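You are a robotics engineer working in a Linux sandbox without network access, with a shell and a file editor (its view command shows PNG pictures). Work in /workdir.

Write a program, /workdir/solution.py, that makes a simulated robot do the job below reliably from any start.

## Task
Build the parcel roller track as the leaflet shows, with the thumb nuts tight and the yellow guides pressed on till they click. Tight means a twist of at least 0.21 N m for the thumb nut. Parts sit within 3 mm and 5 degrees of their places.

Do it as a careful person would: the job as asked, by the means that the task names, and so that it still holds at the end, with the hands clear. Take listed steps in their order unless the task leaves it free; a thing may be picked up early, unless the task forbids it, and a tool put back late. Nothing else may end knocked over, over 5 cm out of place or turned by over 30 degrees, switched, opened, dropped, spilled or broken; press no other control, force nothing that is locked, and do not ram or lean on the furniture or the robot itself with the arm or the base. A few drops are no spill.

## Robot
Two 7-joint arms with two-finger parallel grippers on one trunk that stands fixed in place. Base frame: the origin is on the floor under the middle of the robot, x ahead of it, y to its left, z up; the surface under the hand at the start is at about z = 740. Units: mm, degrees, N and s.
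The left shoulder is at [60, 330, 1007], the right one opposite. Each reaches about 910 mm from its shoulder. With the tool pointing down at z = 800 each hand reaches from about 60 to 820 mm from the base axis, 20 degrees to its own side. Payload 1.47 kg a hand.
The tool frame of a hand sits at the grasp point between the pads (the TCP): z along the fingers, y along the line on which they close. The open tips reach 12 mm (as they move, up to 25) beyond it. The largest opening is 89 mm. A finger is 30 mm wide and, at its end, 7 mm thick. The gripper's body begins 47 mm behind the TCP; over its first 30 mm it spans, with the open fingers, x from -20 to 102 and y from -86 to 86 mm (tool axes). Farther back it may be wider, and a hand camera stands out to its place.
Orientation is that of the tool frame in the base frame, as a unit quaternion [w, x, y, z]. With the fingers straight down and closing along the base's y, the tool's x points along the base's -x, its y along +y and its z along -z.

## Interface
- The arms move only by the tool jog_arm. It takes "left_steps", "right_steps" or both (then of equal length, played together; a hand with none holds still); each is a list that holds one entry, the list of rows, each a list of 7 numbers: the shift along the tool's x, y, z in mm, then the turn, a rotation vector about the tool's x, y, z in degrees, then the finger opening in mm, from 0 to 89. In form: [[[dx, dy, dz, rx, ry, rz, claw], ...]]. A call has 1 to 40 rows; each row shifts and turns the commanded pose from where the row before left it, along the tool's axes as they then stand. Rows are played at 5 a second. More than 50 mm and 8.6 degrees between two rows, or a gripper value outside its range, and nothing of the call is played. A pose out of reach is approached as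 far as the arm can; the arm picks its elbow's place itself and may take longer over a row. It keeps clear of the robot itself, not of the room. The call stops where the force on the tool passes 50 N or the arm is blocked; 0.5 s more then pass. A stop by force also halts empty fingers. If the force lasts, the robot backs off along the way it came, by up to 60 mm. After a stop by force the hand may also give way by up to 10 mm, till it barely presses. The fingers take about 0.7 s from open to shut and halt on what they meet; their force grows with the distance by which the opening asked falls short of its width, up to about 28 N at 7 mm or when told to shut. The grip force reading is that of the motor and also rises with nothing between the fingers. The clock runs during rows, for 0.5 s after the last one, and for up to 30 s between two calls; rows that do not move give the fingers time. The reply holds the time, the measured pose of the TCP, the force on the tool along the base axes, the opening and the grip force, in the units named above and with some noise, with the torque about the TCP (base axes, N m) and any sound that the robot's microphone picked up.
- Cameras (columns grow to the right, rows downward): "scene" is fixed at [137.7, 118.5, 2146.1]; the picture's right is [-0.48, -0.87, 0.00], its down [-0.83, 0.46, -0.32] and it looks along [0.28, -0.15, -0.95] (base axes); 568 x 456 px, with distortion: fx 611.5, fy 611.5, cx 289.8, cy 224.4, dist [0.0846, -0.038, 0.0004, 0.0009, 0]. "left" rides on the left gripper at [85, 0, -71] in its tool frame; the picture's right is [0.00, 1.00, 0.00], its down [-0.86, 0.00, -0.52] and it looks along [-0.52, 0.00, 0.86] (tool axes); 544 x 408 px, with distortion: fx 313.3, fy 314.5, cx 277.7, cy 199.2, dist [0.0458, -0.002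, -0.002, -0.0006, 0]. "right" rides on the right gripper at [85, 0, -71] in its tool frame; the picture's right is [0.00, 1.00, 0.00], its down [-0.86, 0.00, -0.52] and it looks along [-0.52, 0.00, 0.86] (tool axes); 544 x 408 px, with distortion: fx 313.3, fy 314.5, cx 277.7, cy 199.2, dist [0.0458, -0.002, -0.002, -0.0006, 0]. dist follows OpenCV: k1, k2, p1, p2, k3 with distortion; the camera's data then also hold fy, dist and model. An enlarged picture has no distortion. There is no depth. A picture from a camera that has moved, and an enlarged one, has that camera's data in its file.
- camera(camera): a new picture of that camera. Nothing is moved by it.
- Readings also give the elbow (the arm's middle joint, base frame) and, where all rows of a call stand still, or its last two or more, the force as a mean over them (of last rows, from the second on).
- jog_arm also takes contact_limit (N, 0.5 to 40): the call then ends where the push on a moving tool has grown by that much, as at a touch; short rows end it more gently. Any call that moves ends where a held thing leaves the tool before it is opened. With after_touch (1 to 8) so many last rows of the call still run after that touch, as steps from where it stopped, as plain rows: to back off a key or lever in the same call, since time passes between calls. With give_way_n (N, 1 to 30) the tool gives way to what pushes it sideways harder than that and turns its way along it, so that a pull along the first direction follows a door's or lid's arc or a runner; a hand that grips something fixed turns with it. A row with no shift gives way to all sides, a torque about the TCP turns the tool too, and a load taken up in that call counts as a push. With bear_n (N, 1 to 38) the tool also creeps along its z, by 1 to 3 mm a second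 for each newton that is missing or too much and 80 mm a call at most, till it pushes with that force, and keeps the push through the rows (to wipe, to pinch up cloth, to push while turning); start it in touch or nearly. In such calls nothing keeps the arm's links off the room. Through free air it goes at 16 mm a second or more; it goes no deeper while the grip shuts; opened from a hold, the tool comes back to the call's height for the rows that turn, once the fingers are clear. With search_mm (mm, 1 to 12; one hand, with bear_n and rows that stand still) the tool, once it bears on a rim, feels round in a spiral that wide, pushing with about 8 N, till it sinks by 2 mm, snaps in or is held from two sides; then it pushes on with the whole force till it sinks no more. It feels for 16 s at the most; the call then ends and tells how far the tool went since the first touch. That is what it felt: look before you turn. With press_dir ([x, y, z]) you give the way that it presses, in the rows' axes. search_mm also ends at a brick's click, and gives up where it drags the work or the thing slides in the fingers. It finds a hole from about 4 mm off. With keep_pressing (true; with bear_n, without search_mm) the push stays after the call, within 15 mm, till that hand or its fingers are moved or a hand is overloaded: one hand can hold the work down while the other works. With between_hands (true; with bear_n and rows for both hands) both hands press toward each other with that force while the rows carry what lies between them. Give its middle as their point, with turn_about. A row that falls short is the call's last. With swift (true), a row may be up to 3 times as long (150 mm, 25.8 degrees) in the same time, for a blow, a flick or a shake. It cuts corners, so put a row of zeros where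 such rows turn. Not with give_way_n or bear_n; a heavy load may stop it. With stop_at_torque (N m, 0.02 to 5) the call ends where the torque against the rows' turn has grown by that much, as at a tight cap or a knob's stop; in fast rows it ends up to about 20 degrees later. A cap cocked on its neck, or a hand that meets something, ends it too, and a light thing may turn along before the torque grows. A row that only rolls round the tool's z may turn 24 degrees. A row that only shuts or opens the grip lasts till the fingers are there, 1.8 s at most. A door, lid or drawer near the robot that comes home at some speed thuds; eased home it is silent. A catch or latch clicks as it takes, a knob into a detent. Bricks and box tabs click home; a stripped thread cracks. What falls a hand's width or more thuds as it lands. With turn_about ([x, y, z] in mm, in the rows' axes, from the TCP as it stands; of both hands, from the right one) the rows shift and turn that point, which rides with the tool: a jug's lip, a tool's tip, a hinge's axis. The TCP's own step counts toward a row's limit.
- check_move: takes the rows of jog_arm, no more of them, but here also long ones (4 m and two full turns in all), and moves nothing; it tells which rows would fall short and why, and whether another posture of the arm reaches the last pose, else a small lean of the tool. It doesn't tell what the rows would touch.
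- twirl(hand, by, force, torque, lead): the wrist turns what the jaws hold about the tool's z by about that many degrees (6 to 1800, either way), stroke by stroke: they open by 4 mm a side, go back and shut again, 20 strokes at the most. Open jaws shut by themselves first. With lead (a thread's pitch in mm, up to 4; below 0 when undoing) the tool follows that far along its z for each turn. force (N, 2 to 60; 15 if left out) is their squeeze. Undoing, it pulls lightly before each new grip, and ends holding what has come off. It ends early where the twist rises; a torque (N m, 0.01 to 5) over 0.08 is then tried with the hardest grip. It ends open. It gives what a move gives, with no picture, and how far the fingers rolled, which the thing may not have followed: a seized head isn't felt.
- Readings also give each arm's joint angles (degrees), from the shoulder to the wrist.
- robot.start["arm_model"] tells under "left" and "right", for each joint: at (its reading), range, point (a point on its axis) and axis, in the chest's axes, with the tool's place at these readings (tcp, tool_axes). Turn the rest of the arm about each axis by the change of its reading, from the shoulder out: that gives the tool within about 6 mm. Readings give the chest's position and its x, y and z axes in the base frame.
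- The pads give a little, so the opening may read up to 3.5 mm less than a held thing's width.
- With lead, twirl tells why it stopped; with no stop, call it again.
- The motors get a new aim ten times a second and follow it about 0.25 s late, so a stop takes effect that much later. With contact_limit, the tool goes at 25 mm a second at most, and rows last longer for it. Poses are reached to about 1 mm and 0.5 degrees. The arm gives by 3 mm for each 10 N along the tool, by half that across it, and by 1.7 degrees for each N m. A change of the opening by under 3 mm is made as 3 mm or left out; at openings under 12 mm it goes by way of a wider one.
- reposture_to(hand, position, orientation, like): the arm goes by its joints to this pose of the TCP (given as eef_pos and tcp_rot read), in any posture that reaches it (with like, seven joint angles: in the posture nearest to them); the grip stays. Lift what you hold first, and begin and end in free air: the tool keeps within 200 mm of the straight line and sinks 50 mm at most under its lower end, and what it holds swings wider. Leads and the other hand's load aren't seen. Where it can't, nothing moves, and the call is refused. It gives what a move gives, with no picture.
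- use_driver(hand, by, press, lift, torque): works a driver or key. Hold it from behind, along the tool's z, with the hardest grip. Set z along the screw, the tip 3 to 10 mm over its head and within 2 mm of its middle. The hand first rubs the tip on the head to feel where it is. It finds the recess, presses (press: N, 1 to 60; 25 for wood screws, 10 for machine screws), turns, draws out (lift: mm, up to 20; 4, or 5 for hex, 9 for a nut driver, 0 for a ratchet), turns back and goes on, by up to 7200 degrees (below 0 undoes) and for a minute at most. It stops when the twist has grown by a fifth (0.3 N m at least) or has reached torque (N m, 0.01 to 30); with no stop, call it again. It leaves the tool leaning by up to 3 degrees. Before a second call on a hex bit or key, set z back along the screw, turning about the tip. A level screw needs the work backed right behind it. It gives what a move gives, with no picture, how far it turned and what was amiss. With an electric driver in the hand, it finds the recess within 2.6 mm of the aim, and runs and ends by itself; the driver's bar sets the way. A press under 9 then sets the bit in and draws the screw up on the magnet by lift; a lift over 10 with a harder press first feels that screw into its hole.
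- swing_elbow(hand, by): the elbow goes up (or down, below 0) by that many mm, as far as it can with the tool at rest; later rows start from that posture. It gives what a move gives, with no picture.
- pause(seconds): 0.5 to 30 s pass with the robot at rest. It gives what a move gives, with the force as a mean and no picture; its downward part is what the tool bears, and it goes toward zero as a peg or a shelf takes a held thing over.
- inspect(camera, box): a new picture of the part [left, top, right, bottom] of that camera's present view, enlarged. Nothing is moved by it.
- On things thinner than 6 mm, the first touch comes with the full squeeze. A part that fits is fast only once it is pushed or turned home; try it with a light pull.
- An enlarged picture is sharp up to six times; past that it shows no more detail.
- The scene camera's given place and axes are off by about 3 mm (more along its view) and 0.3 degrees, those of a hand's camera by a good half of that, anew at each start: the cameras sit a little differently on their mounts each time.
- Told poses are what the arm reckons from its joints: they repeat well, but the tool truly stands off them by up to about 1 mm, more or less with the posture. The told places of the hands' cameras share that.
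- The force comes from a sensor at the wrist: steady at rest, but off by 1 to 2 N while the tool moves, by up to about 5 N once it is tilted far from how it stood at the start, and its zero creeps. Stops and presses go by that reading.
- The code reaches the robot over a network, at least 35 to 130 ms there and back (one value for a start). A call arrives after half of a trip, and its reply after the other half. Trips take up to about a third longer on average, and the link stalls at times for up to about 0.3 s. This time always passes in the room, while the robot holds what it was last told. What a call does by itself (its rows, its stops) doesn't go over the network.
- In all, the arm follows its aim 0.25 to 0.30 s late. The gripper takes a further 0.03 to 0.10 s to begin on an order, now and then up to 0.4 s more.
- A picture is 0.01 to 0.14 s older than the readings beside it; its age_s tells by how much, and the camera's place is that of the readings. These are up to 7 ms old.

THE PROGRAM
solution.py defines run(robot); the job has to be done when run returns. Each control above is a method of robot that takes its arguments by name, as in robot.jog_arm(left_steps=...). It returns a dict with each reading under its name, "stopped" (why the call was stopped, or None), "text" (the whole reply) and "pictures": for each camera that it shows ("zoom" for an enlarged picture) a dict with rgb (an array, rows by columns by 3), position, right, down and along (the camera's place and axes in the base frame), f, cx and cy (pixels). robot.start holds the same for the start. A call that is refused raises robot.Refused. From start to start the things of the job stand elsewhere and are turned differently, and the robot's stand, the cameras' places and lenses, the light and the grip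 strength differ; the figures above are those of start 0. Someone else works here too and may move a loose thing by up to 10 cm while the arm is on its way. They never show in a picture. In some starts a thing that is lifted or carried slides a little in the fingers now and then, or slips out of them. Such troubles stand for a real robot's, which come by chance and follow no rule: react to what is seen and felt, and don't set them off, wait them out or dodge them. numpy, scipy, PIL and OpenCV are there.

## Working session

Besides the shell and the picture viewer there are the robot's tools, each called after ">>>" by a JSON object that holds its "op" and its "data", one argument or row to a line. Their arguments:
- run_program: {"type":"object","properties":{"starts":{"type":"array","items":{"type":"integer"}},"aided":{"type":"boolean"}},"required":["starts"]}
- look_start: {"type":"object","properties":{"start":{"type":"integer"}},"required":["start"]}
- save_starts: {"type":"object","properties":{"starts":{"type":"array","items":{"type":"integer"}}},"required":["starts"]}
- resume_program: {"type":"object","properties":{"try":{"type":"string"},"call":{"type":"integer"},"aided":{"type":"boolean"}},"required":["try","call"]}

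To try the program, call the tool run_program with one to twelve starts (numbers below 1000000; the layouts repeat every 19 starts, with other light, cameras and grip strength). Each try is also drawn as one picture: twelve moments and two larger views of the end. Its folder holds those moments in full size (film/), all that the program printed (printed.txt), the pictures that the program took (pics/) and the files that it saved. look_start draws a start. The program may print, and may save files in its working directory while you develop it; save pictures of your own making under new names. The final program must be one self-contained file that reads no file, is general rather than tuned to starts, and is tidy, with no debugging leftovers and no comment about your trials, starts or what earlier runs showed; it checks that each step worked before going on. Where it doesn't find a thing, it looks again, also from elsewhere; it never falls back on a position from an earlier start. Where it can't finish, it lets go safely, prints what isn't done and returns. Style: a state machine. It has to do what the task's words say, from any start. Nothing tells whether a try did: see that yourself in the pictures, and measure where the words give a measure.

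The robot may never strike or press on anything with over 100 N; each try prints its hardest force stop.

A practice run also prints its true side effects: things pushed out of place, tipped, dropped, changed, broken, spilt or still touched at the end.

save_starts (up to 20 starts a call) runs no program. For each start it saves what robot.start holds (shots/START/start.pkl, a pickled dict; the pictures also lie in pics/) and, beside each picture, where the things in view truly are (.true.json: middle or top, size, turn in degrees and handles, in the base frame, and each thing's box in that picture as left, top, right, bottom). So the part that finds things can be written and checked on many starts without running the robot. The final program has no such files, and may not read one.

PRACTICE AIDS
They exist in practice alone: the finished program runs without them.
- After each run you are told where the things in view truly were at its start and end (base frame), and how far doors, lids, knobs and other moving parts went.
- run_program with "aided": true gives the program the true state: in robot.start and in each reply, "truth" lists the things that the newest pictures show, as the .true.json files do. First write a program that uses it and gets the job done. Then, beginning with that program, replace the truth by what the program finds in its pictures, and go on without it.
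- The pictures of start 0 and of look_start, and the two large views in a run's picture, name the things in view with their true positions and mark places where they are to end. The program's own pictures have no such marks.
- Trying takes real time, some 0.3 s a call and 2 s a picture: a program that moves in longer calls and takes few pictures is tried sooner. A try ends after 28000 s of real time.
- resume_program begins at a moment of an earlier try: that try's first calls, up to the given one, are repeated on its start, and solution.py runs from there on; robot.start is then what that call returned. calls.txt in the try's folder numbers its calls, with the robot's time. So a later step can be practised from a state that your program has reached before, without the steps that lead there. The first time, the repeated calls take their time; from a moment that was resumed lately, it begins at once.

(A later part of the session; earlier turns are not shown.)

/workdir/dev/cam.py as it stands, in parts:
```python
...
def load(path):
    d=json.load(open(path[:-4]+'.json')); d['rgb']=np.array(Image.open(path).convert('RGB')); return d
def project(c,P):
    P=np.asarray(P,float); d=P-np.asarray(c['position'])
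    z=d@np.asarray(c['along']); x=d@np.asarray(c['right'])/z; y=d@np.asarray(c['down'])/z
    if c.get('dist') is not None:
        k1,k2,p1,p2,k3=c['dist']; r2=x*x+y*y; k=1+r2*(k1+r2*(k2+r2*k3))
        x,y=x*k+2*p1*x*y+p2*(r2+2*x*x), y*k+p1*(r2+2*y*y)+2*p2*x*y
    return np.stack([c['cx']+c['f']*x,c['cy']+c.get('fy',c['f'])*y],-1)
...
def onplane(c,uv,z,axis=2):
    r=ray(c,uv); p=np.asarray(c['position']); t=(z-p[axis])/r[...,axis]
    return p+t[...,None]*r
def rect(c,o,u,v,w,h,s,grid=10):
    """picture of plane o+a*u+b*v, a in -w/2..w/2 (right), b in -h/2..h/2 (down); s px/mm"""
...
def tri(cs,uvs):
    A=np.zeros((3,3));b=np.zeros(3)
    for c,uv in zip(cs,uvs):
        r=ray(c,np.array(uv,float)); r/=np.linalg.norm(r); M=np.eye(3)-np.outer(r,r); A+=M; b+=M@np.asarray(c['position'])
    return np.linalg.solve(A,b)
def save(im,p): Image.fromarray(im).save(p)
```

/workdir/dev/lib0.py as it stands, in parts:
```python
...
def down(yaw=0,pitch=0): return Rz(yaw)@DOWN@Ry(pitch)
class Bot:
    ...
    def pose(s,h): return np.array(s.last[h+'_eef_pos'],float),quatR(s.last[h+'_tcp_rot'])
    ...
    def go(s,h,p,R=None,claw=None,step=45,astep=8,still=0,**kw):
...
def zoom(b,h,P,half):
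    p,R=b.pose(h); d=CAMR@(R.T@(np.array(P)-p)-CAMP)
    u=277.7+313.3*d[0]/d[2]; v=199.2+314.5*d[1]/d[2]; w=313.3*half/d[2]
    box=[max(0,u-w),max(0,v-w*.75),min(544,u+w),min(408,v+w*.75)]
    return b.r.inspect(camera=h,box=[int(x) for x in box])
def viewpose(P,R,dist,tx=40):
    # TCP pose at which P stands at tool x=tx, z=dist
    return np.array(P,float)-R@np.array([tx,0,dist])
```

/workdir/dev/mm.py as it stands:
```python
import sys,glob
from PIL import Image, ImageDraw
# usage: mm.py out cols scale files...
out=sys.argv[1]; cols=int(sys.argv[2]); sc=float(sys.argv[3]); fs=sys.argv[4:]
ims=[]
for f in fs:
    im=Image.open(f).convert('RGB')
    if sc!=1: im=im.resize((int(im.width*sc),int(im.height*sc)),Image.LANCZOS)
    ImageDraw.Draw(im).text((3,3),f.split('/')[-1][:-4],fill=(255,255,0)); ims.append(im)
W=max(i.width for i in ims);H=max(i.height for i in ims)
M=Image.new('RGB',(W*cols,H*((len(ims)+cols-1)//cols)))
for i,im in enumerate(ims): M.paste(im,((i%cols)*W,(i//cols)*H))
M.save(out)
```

View /workdir/view/a.png

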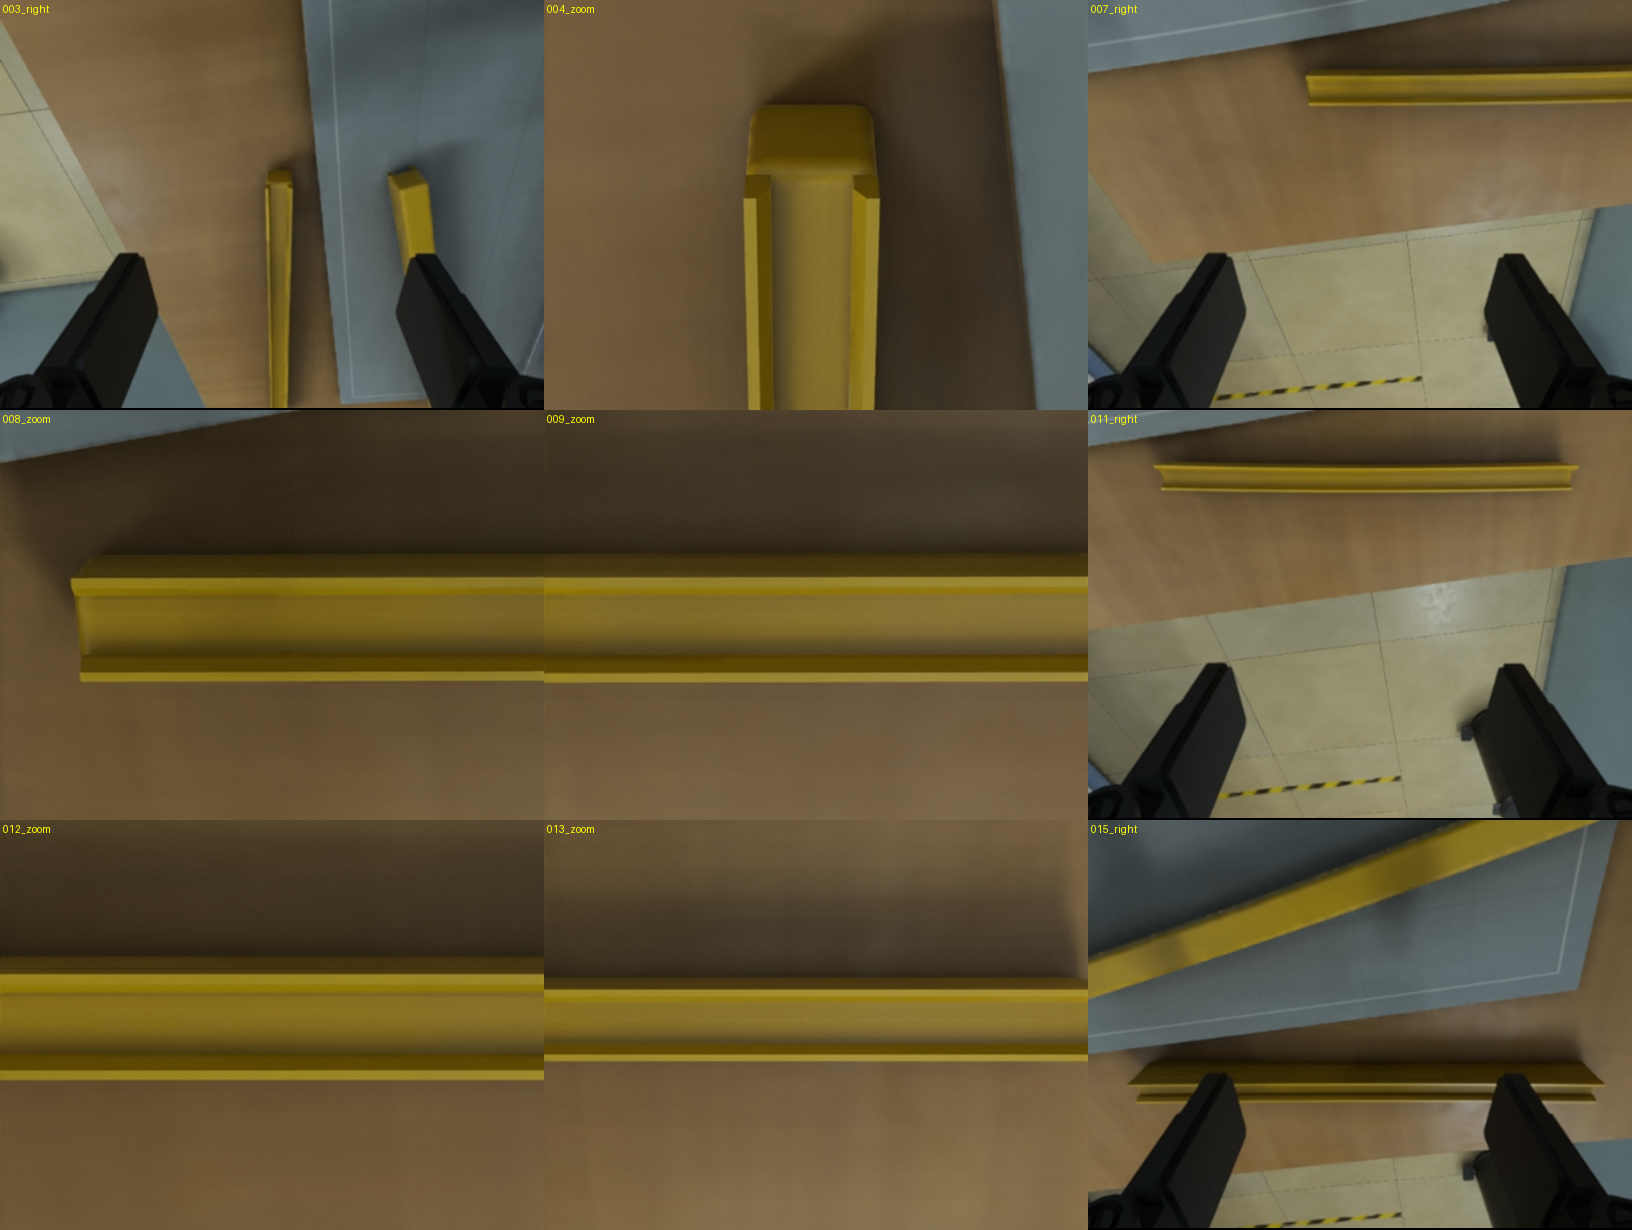

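View /workdir/view/b.png

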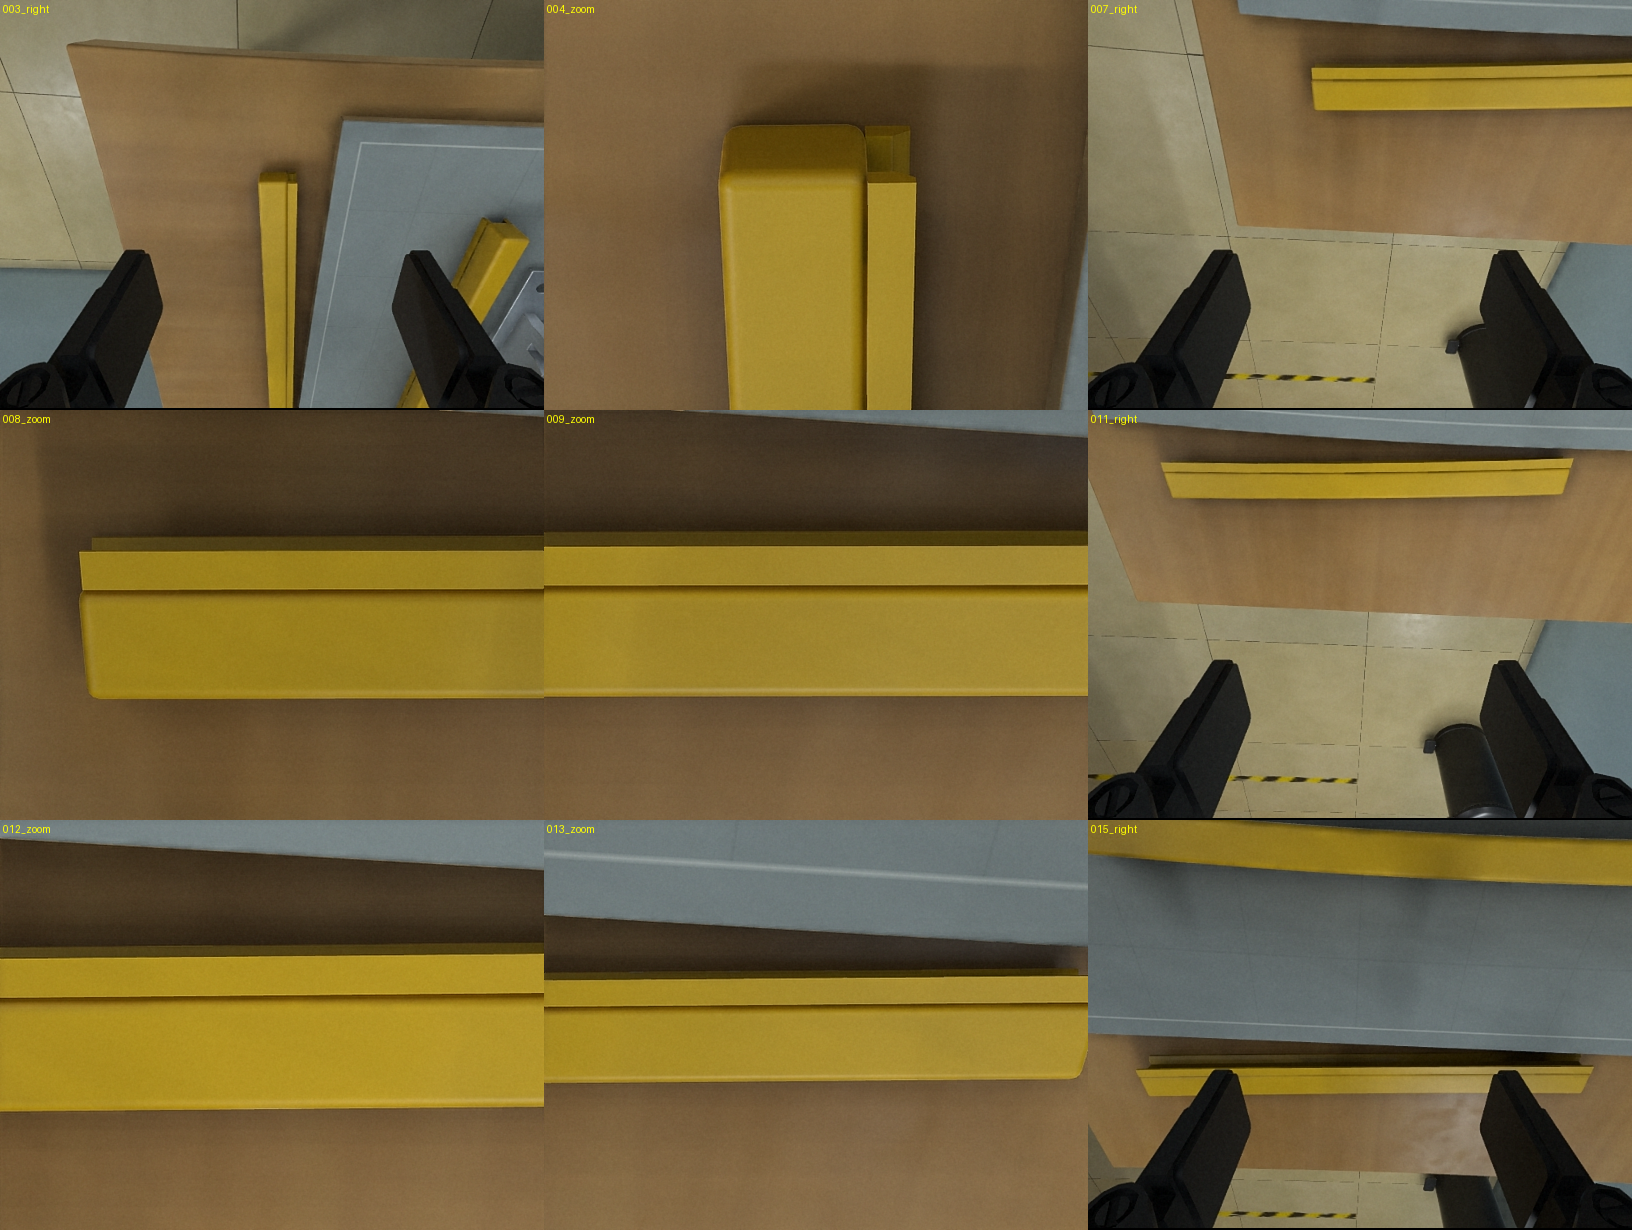

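```bash
cd /workdir; cat > dev/e3.py <<'EOF'
def run(robot):
    b=Bot(robot)
    b.go('left',[450,300,1050],down(20))
    h='right'
    def see(P,R,dist,tx,*zs):
        b.go(h,viewpose(P,R,dist,tx),R,still=2); robot.camera(camera=h)
        for Q,half in zs: zoom(b,h,Q,half)
    see([640,-120,755],down(),200,60,([580,-260,760],30),([700,-260,760],30),([580,30,760],30),([700,30,760],30))
    see([640,-260,755],down(),100,40,([580,-260,760],25),([700,-260,760],25),([640,-265,770],45))
    see([640,-260,755],down(-90),100,-10,([580,-260,760],25),([700,-260,760],25),([640,-265,770],45))
    see([585,-355,770],down(-90),160,60,([440,-355,760],35),([730,-355,760],35),([585,-355,780],35))
    see([500,-355,770],down(-90,-25),90,0,([440,-355,760],35),([500,-355,770],35))
    see([430,-355,760],down(0,-10),90,-20,([440,-355,760],35))
    see([513,-78,767],down(0,-30),90,0,([513,-78,767],35))
    see([513,-78,767],down(0),100,85,([513,-78,785],35))
    see([470,-260,767],down(0),110,0,([470,-260,775],55))
    b.go(h,[450,-300,1000],down())
    h='left'
    see([497,120,761],down(90),110,70,([497,120,761],90),([435,120,761],25),([560,120,761],25))
    see([440,120,761],down(0),80,-20,([440,120,761],35))
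EOF
cat dev/lib0.py dev/e3.py > solution.py
```

```text
(no output)
```

>>> {"op": "run_program", "data": {
  "starts": [0]
}}

```text
start 0: the program crashed; ended at 5 s after 4 calls; force stops 0; side effects: none; picture: runs/005_start0/film.png
truly, at the start (base frame, mm): notched rail middle [585.0, -355.0, 766.0], turned 0.0 degrees; notched rail middle [585.0, -415.0, 766.0], turned 0.0 degrees; steel roller middle [673.0, 120.0, 761.0], turned -90.0 degrees; steel roller middle [497.0, 120.0, 761.0], turned -90.0 degrees; steel roller middle [673.0, 178.0, 761.0], turned -90.0 degrees; steel roller middle [497.0, 178.0, 761.0], turned -90.0 degrees; steel roller middle [673.0, 236.0, 761.0], turned -90.0 degrees; steel roller middle [497.0, 236.0, 761.0], turned -90.0 degrees; steel roller middle [673.0, 294.0, 761.0], turned -90.0 degrees; end stop middle [470.0, -260.0, 780.0], turned -90.0 degrees; side guide middle [585.0, -475.0, 759.0], turned 0.0 degrees; side guide middle [532.0, -561.0, 759.0], turned -154.0 degrees; thumb nut middle [513.0, -78.0, 767.0], turned 110.0 degrees; thumb nut middle [407.0, -180.0, 767.0], turned 92.0 degrees; thumb nut middle [411.0, 3.0, 767.0], turned -49.0 degrees; thumb nut middle [494.0, -211.0, 767.0], turned -84.0 degrees
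truly, at the end (base frame, mm): notched rail middle [585.0, -355.0, 766.0], turned 0.0 degrees; notched rail middle [585.0, -415.0, 766.0], turned 0.0 degrees; steel roller middle [673.0, 120.0, 761.0], turned -90.0 degrees; steel roller middle [497.0, 120.0, 761.0], turned -90.0 degrees; steel roller middle [673.0, 178.0, 761.0], turned -90.0 degrees; steel roller middle [497.0, 178.0, 761.0], turned -90.0 degrees; steel roller middle [673.0, 236.0, 761.0], turned -90.0 degrees; steel roller middle [497.0, 236.0, 761.0], turned -90.0 degrees; steel roller middle [673.0, 294.0, 761.0], turned -90.0 degrees; end stop middle [470.0, -260.0, 780.0], turned -90.0 degrees; side guide middle [532.0, -561.0, 759.0], turned -154.0 degrees; thumb nut middle [513.0, -78.0, 767.0], turned 110.0 degrees; thumb nut middle [407.0, -180.0, 767.0], turned 92.0 degrees; thumb nut middle [411.0, 3.0, 767.0], turned -49.0 degrees; thumb nut middle [494.0, -211.0, 767.0], turned -84.0 degrees; track bed middle [635.0, -120.0, 762.0], turned -90.0 degrees
left go [ 450.  300. 1050.] err [ 0.2 -1.4 -0.3] [ 0.23  0.04 -0.04] F [0.1, 0.3, 0.4] w 88.8 None J [16.0, -17.3, -9.9, 120.8, -2.9, 76.3, -152.8] t 2.4
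right go [ 700. -120.  955.] err [ 0.3 -0.1 -0.2] [-0.11  0.    0.  ] F [0.0, -0.1, -0.2] w 88.8 None J [176.0, -55.4, -127.5, 49.5, -40.6, 89.3, -147.0] t 5.1
Traceback (most recent call last):
  File "solution.py", line 49, in run
    see([640,-120,755],down(),200,60,([580,-260,760],30),([700,-260,760],30),([580,30,760],30),([700,30,760],30))
    ~~~^^^^^^^^^^^^^^^^^^^^^^^^^^^^^^^^^^^^^^^^^^^^^^^^^^^^^^^^^^^^^^^^^^^^^^^^^^^^^^^^^^^^^^^^^^^^^^^^^^^^^^^^^^
  File "solution.py", line 48, in see
    for Q,half in zs: zoom(b,h,Q,half)
                      ~~~~^^^^^^^^^^^^
  File "solution.py", line 38, in zoom
    return b.r.inspect(camera=h,box=[int(x) for x in box])
           ~~~~~~~~~~~^^^^^^^^^^^^^^^^^^^^^^^^^^^^^^^^^^^^
Refused: -19 is not a number from 0 to 408
```

```bash
cd /workdir; python3 - <<'EOF'
s=open('dev/lib0.py').read()
s=s.replace("    return b.r.inspect(camera=h,box=[int(x) for x in box])","    if box[2]-box[0]<10 or box[3]-box[1]<10: print('outside',P); return\n    return b.r.inspect(camera=h,box=[int(x) for x in box])")
open('dev/lib0.py','w').write(s)
EOF
cat > dev/e3.py <<'EOF'
def run(robot):
    b=Bot(robot)
    b.go('left',[450,300,1050],down(20))
    h='right'
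    def see(P,R,dist,tx,*zs):
        b.go(h,viewpose(P,R,dist,tx),R,still=2); r=robot.camera(camera=h)
        print([t for t in r['truth'] if 'bed' in t['name']])
        for Q,half in zs: zoom(b,h,Q,half)
    see([635,-120,755],down(),200,-20,([575,-260,760],30),([695,-260,760],30),([575,30,760],30),([695,30,760],30))
    see([635,-260,755],down(),100,-10,([575,-260,760],25),([695,-260,760],25),([635,-265,770],45))
    see([635,-260,755],down(-90),100,10,([575,-260,760],25),([695,-260,760],25),([635,-265,770],45))
    see([585,-355,770],down(-90),160,40,([440,-355,760],35),([730,-355,760],35),([585,-355,780],35))
    see([500,-355,770],down(-90,-25),90,0,([440,-355,760],35),([500,-355,770],35))
    see([430,-355,760],down(0,-10),90,-20,([440,-355,760],35))
    see([513,-78,767],down(0,-30),90,0,([513,-78,767],35))
    see([513,-78,767],down(0,20),100,10,([513,-78,785],35))
    see([470,-260,767],down(0),110,0,([470,-260,775],55))
    b.go(h,[450,-300,1000],down())
    h='left'
    see([497,120,761],down(90),110,50,([497,120,761],90),([435,120,761],25),([560,120,761],25))
    see([440,120,761],down(0),80,-20,([440,120,761],35))
EOF
cat dev/lib0.py dev/e3.py > solution.py
```

```text
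(no output)
```

>>> {"op": "run_program", "data": {
  "starts": [0],
  "aided": true
}}

```text
start 0: the program ran to its end; ended at 38 s after 47 calls; force stops 0; side effects: none; picture: runs/006_start0/film.png
truly, at the start (base frame, mm): notched rail middle [585.0, -355.0, 766.0], turned 0.0 degrees; notched rail middle [585.0, -415.0, 766.0], turned 0.0 degrees; steel roller middle [673.0, 120.0, 761.0], turned -90.0 degrees; steel roller middle [497.0, 120.0, 761.0], turned -90.0 degrees; steel roller middle [673.0, 178.0, 761.0], turned -90.0 degrees; steel roller middle [497.0, 178.0, 761.0], turned -90.0 degrees; steel roller middle [673.0, 236.0, 761.0], turned -90.0 degrees; steel roller middle [497.0, 236.0, 761.0], turned -90.0 degrees; steel roller middle [673.0, 294.0, 761.0], turned -90.0 degrees; end stop middle [470.0, -260.0, 780.0], turned -90.0 degrees; side guide middle [585.0, -475.0, 759.0], turned 0.0 degrees; side guide middle [532.0, -561.0, 759.0], turned -154.0 degrees; thumb nut middle [513.0, -78.0, 767.0], turned 110.0 degrees; thumb nut middle [407.0, -180.0, 767.0], turned 92.0 degrees; thumb nut middle [411.0, 3.0, 767.0], turned -49.0 degrees; thumb nut middle [494.0, -211.0, 767.0], turned -84.0 degrees
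truly, at the end (base frame, mm): notched rail middle [585.0, -355.0, 766.0], turned 0.0 degrees; notched rail middle [585.0, -415.0, 766.0], turned 0.0 degrees; steel roller middle [673.0, 120.0, 761.0], turned -90.0 degrees; steel roller middle [497.0, 120.0, 761.0], turned -90.0 degrees; steel roller middle [673.0, 178.0, 761.0], turned -90.0 degrees; steel roller middle [497.0, 178.0, 761.0], turned -90.0 degrees; steel roller middle [673.0, 236.0, 761.0], turned -90.0 degrees; steel roller middle [497.0, 236.0, 761.0], turned -90.0 degrees; steel roller middle [673.0, 294.0, 761.0], turned -90.0 degrees; end stop middle [470.0, -260.0, 780.0], turned -90.0 degrees; side guide middle [585.0, -475.0, 759.0], turned 0.0 degrees; side guide middle [532.0, -561.0, 759.0], turned -154.0 degrees; thumb nut middle [513.0, -78.0, 767.0], turned 110.0 degrees; thumb nut middle [407.0, -180.0, 767.0], turned 92.0 degrees; thumb nut middle [411.0, 3.0, 767.0], turned -49.0 degrees; thumb nut middle [494.0, -211.0, 767.0], turned -84.0 degrees
left go [ 450.  300. 1050.] err [ 0.2 -1.4 -0.3] [ 0.23  0.04 -0.04] F [0.1, 0.3, 0.4] w 88.8 None J [16.0, -17.3, -9.9, 120.8, -2.9, 76.3, -152.8] t 2.4
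right go [ 615. -120.  955.] err [ 0.3 -0.4  0.1] [ 0.   -0.11  0.11] F [0.2, -0.2, -0.1] w 88.8 None J [157.9, -38.5, -119.8, 84.7, -33.8, 76.3, -139.3] t 4.9
[]
right go [ 625. -260.  855.] err [-0.3  0.3 -0.3] [ 0.   -0.11  0.11] F [0.1, 0.0, -0.3] w 88.8 None J [140.9, -40.5, -122.8, 99.8, -38.4, 61.5, -148.7] t 7.5
[]
right go [ 635. -270.  855.] err [ 0.3 -0.7  0.1] [ 0.41  0.24 -0.16] F [0.1, -0.3, -0.1] w 88.8 None J [152.2, -34.4, -139.2, 97.7, -25.5, 58.0, -68.1] t 11.5
[]
right go [ 585. -395.  930.] err [-0.5  1.  -0.4] [ 0.08 -0.08  0.08] F [0.1, 0.1, 0.0] w 88.8 None J [132.1, -18.0, -134.5, 106.5, -14.6, 61.6, -86.5] t 13.9
[]
right go [ 500.  -317.   851.6] err [ 1.1 -0.5  0.4] [-0.43 -0.24 -0.07] F [0.4, -0.3, 0.2] w 88.8 None J [148.0, -11.7, -134.6, 127.8, -40.2, 57.3, -50.6] t 16.3
[]
right go [ 394.7 -355.   845.2] err [-0.4  0.3  0. ] [-0.33  0.02  0.14] F [-0.2, 0.0, -0.2] w 88.8 None J [62.9, -55.7, -71.8, 156.9, -66.9, 57.5, -137.7] t 20.8
[]
right go [468.  -78.  844.9] err [-0.4  0.2 -1.6] [0.36 0.2  0.02] F [-0.4, 0.2, -0.5] w 88.8 None J [136.0, -24.8, -99.6, 138.4, -82.3, 39.2, -81.0] t 23.6
[]
right go [556.6 -78.  857.5] err [ 0.1 -0.7  0.1] [ 0.06 -0.3  -0.34] F [0.2, -0.2, 0.2] w 88.8 None J [162.7, -59.7, -112.4, 78.0, -39.8, 90.2, -131.3] t 26.3
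[]
right go [ 470. -260.  877.] err [-0.4  1.   0.1] [ 0.11  0.34 -0.11] F [0.1, 0.1, -0.3] w 88.8 None J [100.6, -42.7, -83.0, 132.4, -48.1, 64.5, -134.1] t 28.6
[]
right go [ 450. -300. 1000.] err [-0.6 -0.7  0.3] [-0.34 -0.34  0.11] F [-0.2, -0.4, 0.3] w 88.8 None J [85.1, -47.2, -61.2, 125.5, -40.2, 83.4, -140.6] t 30.2
left go [497. 170. 871.] err [-0.1  1.9 -0.1] [ 0.24 -0.41 -0.  ] F [0.1, 0.4, 0.2] w 88.8 None J [18.4, 6.2, 1.7, 126.5, -0.9, 47.2, -69.3] t 33.9
[]
left go [420. 120. 841.] err [-0.1  0.1 -0.6] [ 0.    0.   -0.23] F [0.1, 0.1, 0.0] w 88.8 None J [20.1, 1.5, 10.1, 138.2, -0.4, 40.3, -149.2] t 37.9
[]
```

```bash
cd /workdir; cut -c1-250 runs/006_start0/printed.txt | head -5; python3 dev/mm.py view/a.png 5 0.6 $(ls runs/006_start0/pics/*zoom.png)
```

```text
left go [ 450.  300. 1050.] err [ 0.2 -1.4 -0.3] [ 0.23  0.04 -0.04] F [0.1, 0.3, 0.4] w 88.8 None J [16.0, -17.3, -9.9, 120.8, -2.9, 76.3, -152.8] t 2.4
right go [ 615. -120.  955.] err [ 0.3 -0.4  0.1] [ 0.   -0.11  0.11] F [0.2, -0.2, -0.1] w 88.8 None J [157.9, -38.5, -119.8, 84.7, -33.8, 76.3, -139.3] t 4.9
[]
right go [ 625. -260.  855.] err [-0.3  0.3 -0.3] [ 0.   -0.11  0.11] F [0.1, 0.0, -0.3] w 88.8 None J [140.9, -40.5, -122.8, 99.8, -38.4, 61.5, -148.7] t 7.5
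[]
```

View /workdir/view/a.png

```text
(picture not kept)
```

```bash
cd /workdir; cat > dev/m1.py <<'EOF'
from cam import *
D='../runs/006_start0/pics/'
def P(name,x,y,col,row):  # montage coords
    c=load(D+name+'_zoom.png'); return c,((x-326*col)/0.6,(y-246*row)/0.6)
def T(*a):
    cs,uv=zip(*[P(*x) for x in a]); p=tri(cs,uv); return p.round(2),[ (project(c,p)-u).round(1) for c,u in zip(cs,uv)]
print('stud1',T(('005',35,90,0,0),('011',1384,100,4,0),('017',771,480,2,1)))
print('stud2',T(('006',396,198,1,0),('012',84,462,0,1),('018',1207,481,3,1)))
for n,x,y,c in(('005',35,90,0),('006',396,198,1),('007',899,93,2),('008',1187,198,3)):
    cc,uv=P(n,x,y,c,0); print(n,onplane(cc,uv,776).round(2))
for n,x,y,c in(('005',90,74,0),('006',437,146,1),('007',846,76,2),('008',1147,147,3)):
    cc,uv=P(n,x,y,c,0); print(n,[onplane(cc,uv,z).round(2) for z in (753,755)])
print('socket',T(('013',422,283,1,1),('019',1372,431,4,1)),T(('013',499,283,1,1),('019',1368,372,4,1)),T(('013',500,462,1,1),('019',1581,372,4,1)),T(('013',436,462,1,1),('019',1575,432,4,1)))
print('hole',T(('022',142,597,0,2),('027',1122,588,3,2),('032',167,808,0,3)))
cc,uv=P('023',528,598,1,2); print(onplane(cc,uv,753))
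print('corner',T(('022',60,536,0,2),('027',1039,548,3,2),('032',229,759,0,3)))
print('webtop',T(('022',177,607,0,2),('027',1210,691,3,2)))
print('webbase',T(('027',1228,578,3,2),('032',185,887,0,3)))
ims=[]
c=load(D+'029_zoom.png'); ims.append(rect(c,[500,-351,770],[1,0,0],[0,0,1],70,40,10,5))
c=load(D+'027_zoom.png'); ims.append(rect(c,[445,-355,753],[1,0,0],[0,-1,0],70,40,10,5))
c=load(D+'024_zoom.png'); ims.append(rect(c,[585,-355,783],[1,0,0],[0,-1,0],70,40,10,5))
c=load(D+'039_zoom.png'); ims.append(rect(c,[513,-78,785],[0,1,0],[1,0,0],70,40,10,5))
c=load(D+'049_zoom.png'); ims.append(rect(c,[440,120,761.5],[-1,0,0],[0,1,0],70,40,10,5))
c=load(D+'036_zoom.png'); ims.append(rect(c,[513,-78,767],[0,1,0],[0,0,1],70,40,10,5))
save(np.vstack([np.hstack(ims[i:i+2]) for i in (0,2,4)]),'../view/a.png')
EOF
cd dev; python3 m1.py
```

```text
stud1 (array([ 569.75, -272.64,  770.34]), [array([-1.1,  1.1]), array([-2.5,  1. ]), array([-2.4, -3.5])])
stud2 (array([ 702.52, -272.37,  770.87]), [array([0.3, 2.7]), array([-1.9,  0.8]), array([-3.8, -2.6])])
005 [ 568.76 -269.12  776.  ]
006 [ 698.69 -269.26  776.  ]
007 [568.67  29.43 776.  ]
008 [698.68  29.62 776.  ]
005 [array([ 569.65, -272.  ,  753.  ]), array([ 569.35, -270.88,  755.  ])]
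006 [array([ 702.62, -272.37,  753.  ]), array([ 701.35, -271.25,  755.  ])]
007 [array([569.37,  32.78, 753.  ]), array([569.08,  31.65, 755.  ])]
008 [array([702.83,  33.09, 753.  ]), array([701.55,  31.96, 755.  ])]
socket (array([ 607.64, -281.97,  773.26]), [array([-2.3,  2.1]), array([-1.6, -2.3])]) (array([ 607.81, -263.1 ,  773.28]), [array([-3.6,  3.2]), array([-2.8, -3.6])]) (array([ 664.85, -263.14,  772.81]), [array([-2. ,  2.2]), array([-1.8, -2.8])]) (array([ 664.87, -281.93,  772.94]), [array([-2.4,  2.7]), array([-2. , -3.2])])
hole (array([ 433.84, -355.43,  749.76]), [array([-3.2,  0.8]), array([-2.7, -8.3]), array([-5.5,  6.1])])
[ 737.41220558 -355.05127302  753.        ]
corner (array([ 420.27, -342.84,  749.78]), [array([-5.2, -0.8]), array([-3.1, -9.4]), array([-8. ,  6.7])])
webtop (array([ 458.88, -351.44,  781.18]), [array([-4.2,  0.8]), array([ 3.4, -1.9])])
webbase (array([ 457.7 , -351.28,  750.84]), [array([-5. , -7.3]), array([-5.1,  5.9])])
```

View /workdir/view/a.png

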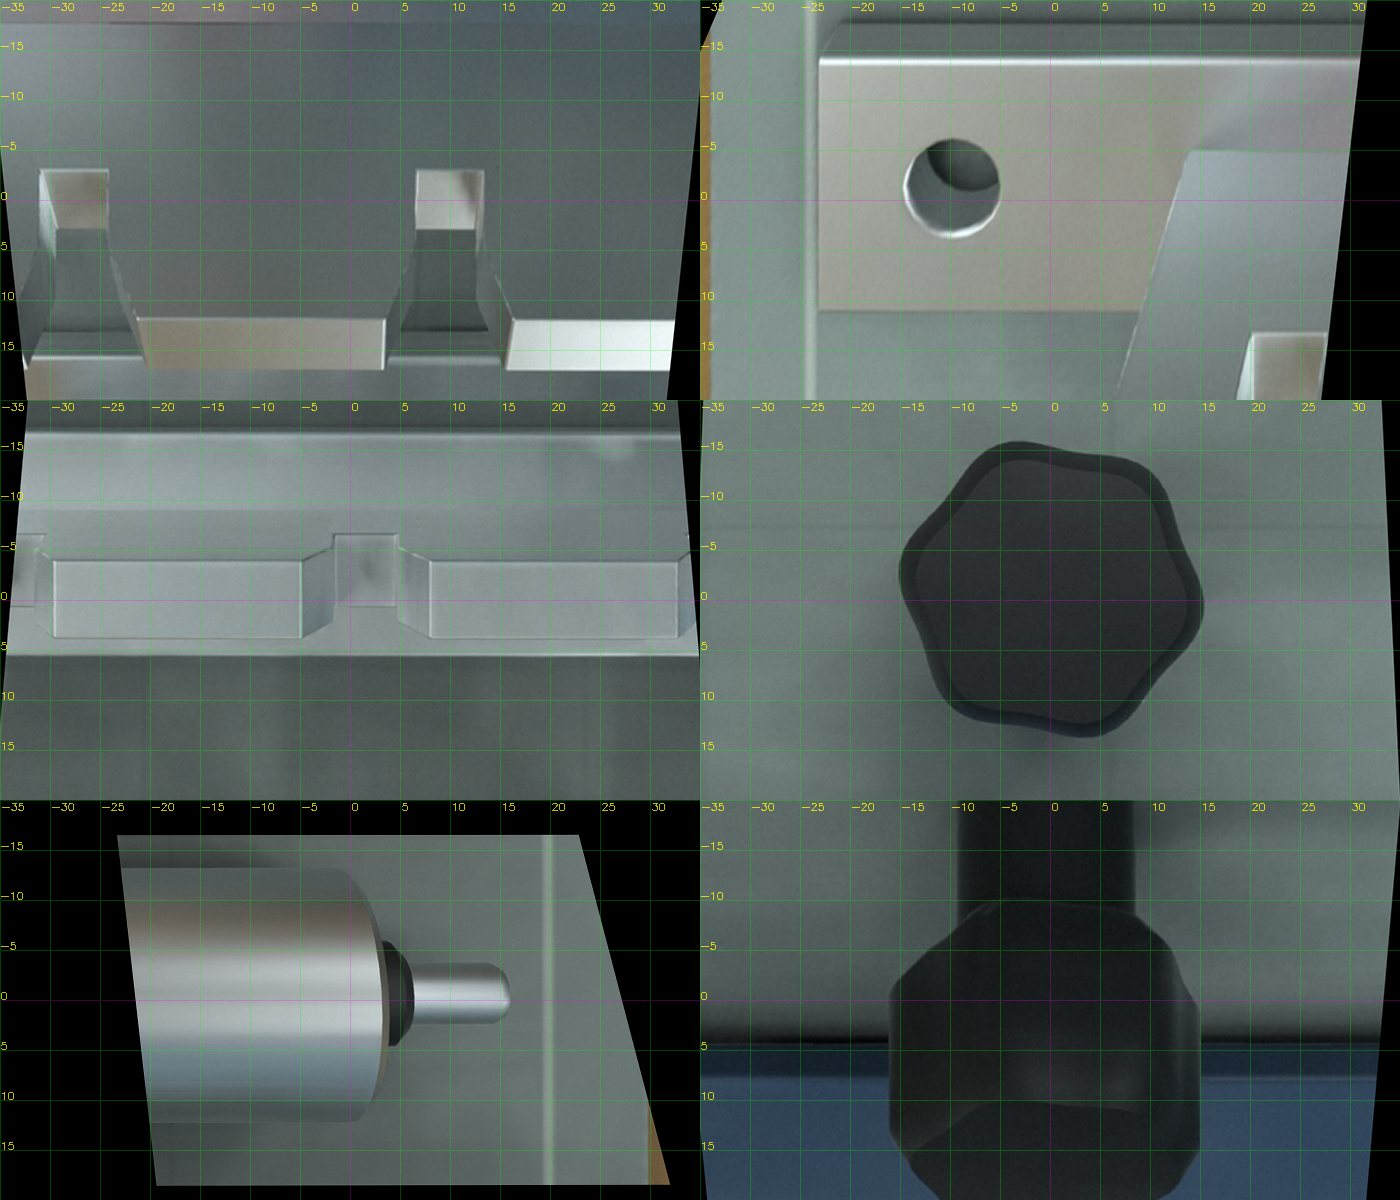

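```bash
cd /workdir; cat > dev/e4.py <<'EOF'
def run(robot):
    b=Bot(robot)
    h='right'
    bed=np.array([735,30.])
    b.go(h,[500,-200,950],down(-90))
    b.go(h,[550,-200,950],down(-180))
    R=down(-180,20)
    s=np.array([735,30-152,0.])
    print(R[:,2])
    r=robot.check_move(right_steps=[[[250,0,0,0,0,0,40]]]); print(r['text'])
    r=robot.check_move(right_steps=[[[100,0,0,0,0,0,40],[20,0,0,0,0,0,40],[20,0,0,0,0,0,40],[20,0,0,0,0,0,40],[20,0,0,0,0,0,40]]]); print(r['text'])
    b.go(h,s+[0,0,850],R,claw=45,still=2); r=robot.camera(camera=h); print([t for t in r['truth'] if 'bed' in t['name']])
    robot.camera(camera='scene')
    b.go(h,s+[0,0,775],R,contact_limit=10,still=2)
    robot.camera(camera=h)
    b.go(h,s+[0,0,775],R,claw=0,still=4)
    robot.camera(camera=h)
    for k in range(1,7):
        b.go(h,s+[-10*k,0,775],R,step=3,still=3,contact_limit=25)
        print(b.last['right_wrist_torque'])
    r=robot.camera(camera=h); print([t for t in r['truth'] if 'bed' in t['name']])
    b.go(h,b.pose(h)[0],R,claw=45,still=4)
    b.go(h,b.pose(h)[0]+[0,0,100],R)
    r=robot.camera(camera='scene'); print([t for t in r['truth'] if 'bed' in t['name']])
EOF
cat dev/lib0.py dev/e4.py > solution.py
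```

```text
(no output)
```

>>> {"op": "run_program", "data": {
  "starts": [1],
  "aided": true
}}

```text
start 1: the program ran to its end; ended at 34 s after 21 calls; force stops 0; side effects: none; picture: runs/007_start1/film.png
truly, at the start (base frame, mm): notched rail middle [685.0, -205.0, 766.0], turned 0.0 degrees; notched rail middle [685.0, -265.0, 766.0], turned 0.0 degrees; steel roller middle [773.0, 270.0, 761.0], turned -90.0 degrees; steel roller middle [597.0, 270.0, 761.0], turned -90.0 degrees; steel roller middle [773.0, 328.0, 761.0], turned -90.0 degrees; steel roller middle [597.0, 328.0, 761.0], turned -90.0 degrees; steel roller middle [773.0, 386.0, 761.0], turned -90.0 degrees; steel roller middle [597.0, 386.0, 761.0], turned -90.0 degrees; steel roller middle [773.0, 444.0, 761.0], turned -90.0 degrees; end stop middle [570.0, -110.0, 780.0], turned -90.0 degrees; side guide middle [685.0, -325.0, 759.0], turned 0.0 degrees; side guide middle [782.0, -353.0, 759.0], turned 180.0 degrees; thumb nut middle [586.0, 34.0, 767.0], turned 4.0 degrees; thumb nut middle [496.0, -87.0, 758.0], turned -170.0 degrees; thumb nut middle [528.0, 48.0, 767.0], turned 173.0 degrees; thumb nut middle [510.0, -17.0, 767.0], turned -161.0 degrees
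truly, at the end (base frame, mm): notched rail middle [685.0, -205.0, 766.0], turned 0.0 degrees; notched rail middle [684.0, -265.0, 766.0], turned 0.0 degrees; steel roller middle [773.0, 270.0, 761.0], turned -90.0 degrees; steel roller middle [597.0, 270.0, 761.0], turned -90.0 degrees; steel roller middle [773.0, 328.0, 761.0], turned -90.0 degrees; steel roller middle [597.0, 328.0, 761.0], turned -90.0 degrees; steel roller middle [773.0, 386.0, 761.0], turned -90.0 degrees; steel roller middle [597.0, 386.0, 761.0], turned -90.0 degrees; steel roller middle [773.0, 444.0, 761.0], turned -90.0 degrees; end stop middle [570.0, -110.0, 780.0], turned -90.0 degrees; side guide middle [684.0, -325.0, 759.0], turned 0.0 degrees; side guide middle [781.0, -353.0, 759.0], turned 180.0 degrees; thumb nut middle [586.0, 34.0, 767.0], turned 4.0 degrees; thumb nut middle [496.0, -87.0, 758.0], turned -170.0 degrees; thumb nut middle [528.0, 48.0, 767.0], turned 173.0 degrees; thumb nut middle [510.0, -17.0, 767.0], turned -161.0 degrees
1: the arm is stretched; short by 55.0 mm and 0.0 degrees; no clear posture reaches the last pose from here; it does with the tool turned by [21.0, -21.0, 0.0] degrees about the base axes)
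every row is in reach
right go [ 735. -122.  850.] err [-0.2  0.3  0. ] [0.23 0.15 0.04] F [0.1, -0.2, -0.2] w 45.3 None J [37.8, 43.6, -25.2, 85.0, 16.8, 36.0, 9.8] t 8.3
[]
right go [ 735. -122.  775.] err [0.8 0.4 8. ] [-0.   -0.08  0.  ] F [0.1, -0.4, 0.3] w 45.3 stopped in row 4 (right hand): the force on the tool changed by as much as was asked; the commanded pose now lies on the row's line, as far along as the tool got J [35.8, 50.2, -22.2, 84.8, 18.3, 29.8, 9.4] t 12.4
right go [ 735. -122.  775.] err [ 2.  -0.4  9.7] [0.11 0.51 0.02] F [-3.6, -2.2, 11.9] w 18.9 None J [35.8, 50.0, -22.3, 85.1, 18.3, 29.0, 9.3] t 14.2
right go [ 725. -122.  775.] err [11.3 -0.4  9.6] [0.09 1.68 0.13] F [17.4, 0.1, 14.2] w 18.9 None J [36.4, 49.5, -22.5, 86.7, 18.3, 26.9, 9.5] t 16.7
[-0.03, -0.02, 0.09]
right go [ 715. -122.  775.] err [10.1 -1.1  9.8] [0.12 2.15 1.3 ] F [31.9, 1.7, 17.8] w 18.9 None J [37.8, 47.5, -22.9, 90.8, 18.7, 24.6, 10.5] t 19.5
[0.02, -0.54, -0.5]
right go [ 705. -122.  775.] err [ 5.3 -1.1  9.5] [-0.47  0.73  2.01] F [-4.2, -0.1, 2.0] w 19.1 stopped in row 8 (right hand): the force on the tool changed by as much as was asked; the commanded pose now lies on the row's line, as far along as the tool got J [39.1, 45.8, -23.5, 93.3, 17.8, 25.4, 12.2] t 21.8
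[0.1, 0.17, -0.52]
right go [ 695. -122.  775.] err [12.8 -1.4  9.7] [-0.14  1.79  0.79] F [17.9, 2.1, 3.3] w 20.0 None J [39.1, 44.8, -23.0, 95.4, 17.7, 22.9, 10.8] t 24.4
[-0.03, -0.5, -1.0]
right go [ 685. -122.  775.] err [ 7.7 -1.7 10. ] [-0.04  1.56  0.23] F [26.3, 1.9, 10.7] w 21.2 None J [40.3, 42.6, -23.2, 99.4, 17.4, 21.4, 10.6] t 27.5
[-0.1, -0.38, -0.97]
right go [ 675. -122.  775.] err [ 4.8 -1.3  9.9] [-0.3   1.09  1.69] F [-8.8, -0.6, 4.5] w 20.7 stopped in row 7 (right hand): the force on the tool changed by as much as was asked; the commanded pose now lies on the row's line, as far along as the tool got J [41.7, 41.1, -23.8, 102.1, 17.2, 20.9, 12.6] t 29.5
[0.05, -0.08, -0.66]
[]
right go [ 679.8 -123.3  784.9] err [ 3.9 -0.6  0.8] [ 0.33  0.17 -1.22] F [0.0, -0.5, -0.2] w 44.4 None J [39.7, 41.1, -22.2, 100.7, 16.6, 22.4, 9.3] t 32.1
right go [ 683.7 -123.9  885.7] err [ 0.2  0.4 -0.4] [0.09 0.17 0.13] F [0.3, -0.6, 0.0] w 44.4 None J [43.2, 31.3, -27.2, 98.8, 11.7, 34.1, 13.3] t 33.5
[]
```

```bash
cd /workdir; cut -c1-400 runs/007_start1/printed.txt | head -8; python3 dev/mm.py view/a.png 3 1 $(ls runs/007_start1/pics/*.png | grep -v 000_)
```

```text
right go [ 500. -200.  950.] err [-0.4 -0.2  0.9] [ 0.32 -0.16  0.  ] F [-0.1, 0.0, 0.3] w 88.8 None J [43.3, -1.0, -26.6, 120.6, -0.6, 60.5, -73.0] t 3.0
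right go [ 550. -200.  950.] err [ 0.9  0.  -0.7] [-0.    0.23 -0.11] F [-0.2, 0.0, 0.0] w 88.8 None J [41.4, 9.0, -28.0, 110.3, 4.7, 61.7, 11.4] t 6.1
[ 3.42020143e-01  4.18853874e-17 -9.39692621e-01]
right hand would fall short: row 1 (row 1: the arm is stretched; short by 55.0 mm and 0.0 degrees; no clear posture reaches the last pose from here; it does with the tool turned by [21.0, -21.0, 0.0] degrees about the base axes)
every row is in reach
right go [ 735. -122.  850.] err [-0.2  0.3  0. ] [0.23 0.15 0.04] F [0.1, -0.2, -0.2] w 45.3 None J [37.8, 43.6, -25.2, 85.0, 16.8, 36.0, 9.8] t 8.3
[]
right go [ 735. -122.  775.] err [0.8 0.4 8. ] [-0.   -0.08  0.  ] F [0.1, -0.4, 0.3] w 45.3 stopped in row 4 (right hand): the force on the tool changed by as much as was asked; the commanded pose now lies on the row's line, as far along as the tool got J [35.8, 50.2, -22.2, 84.8, 18.3, 29.8, 9.4] t 12.4
```

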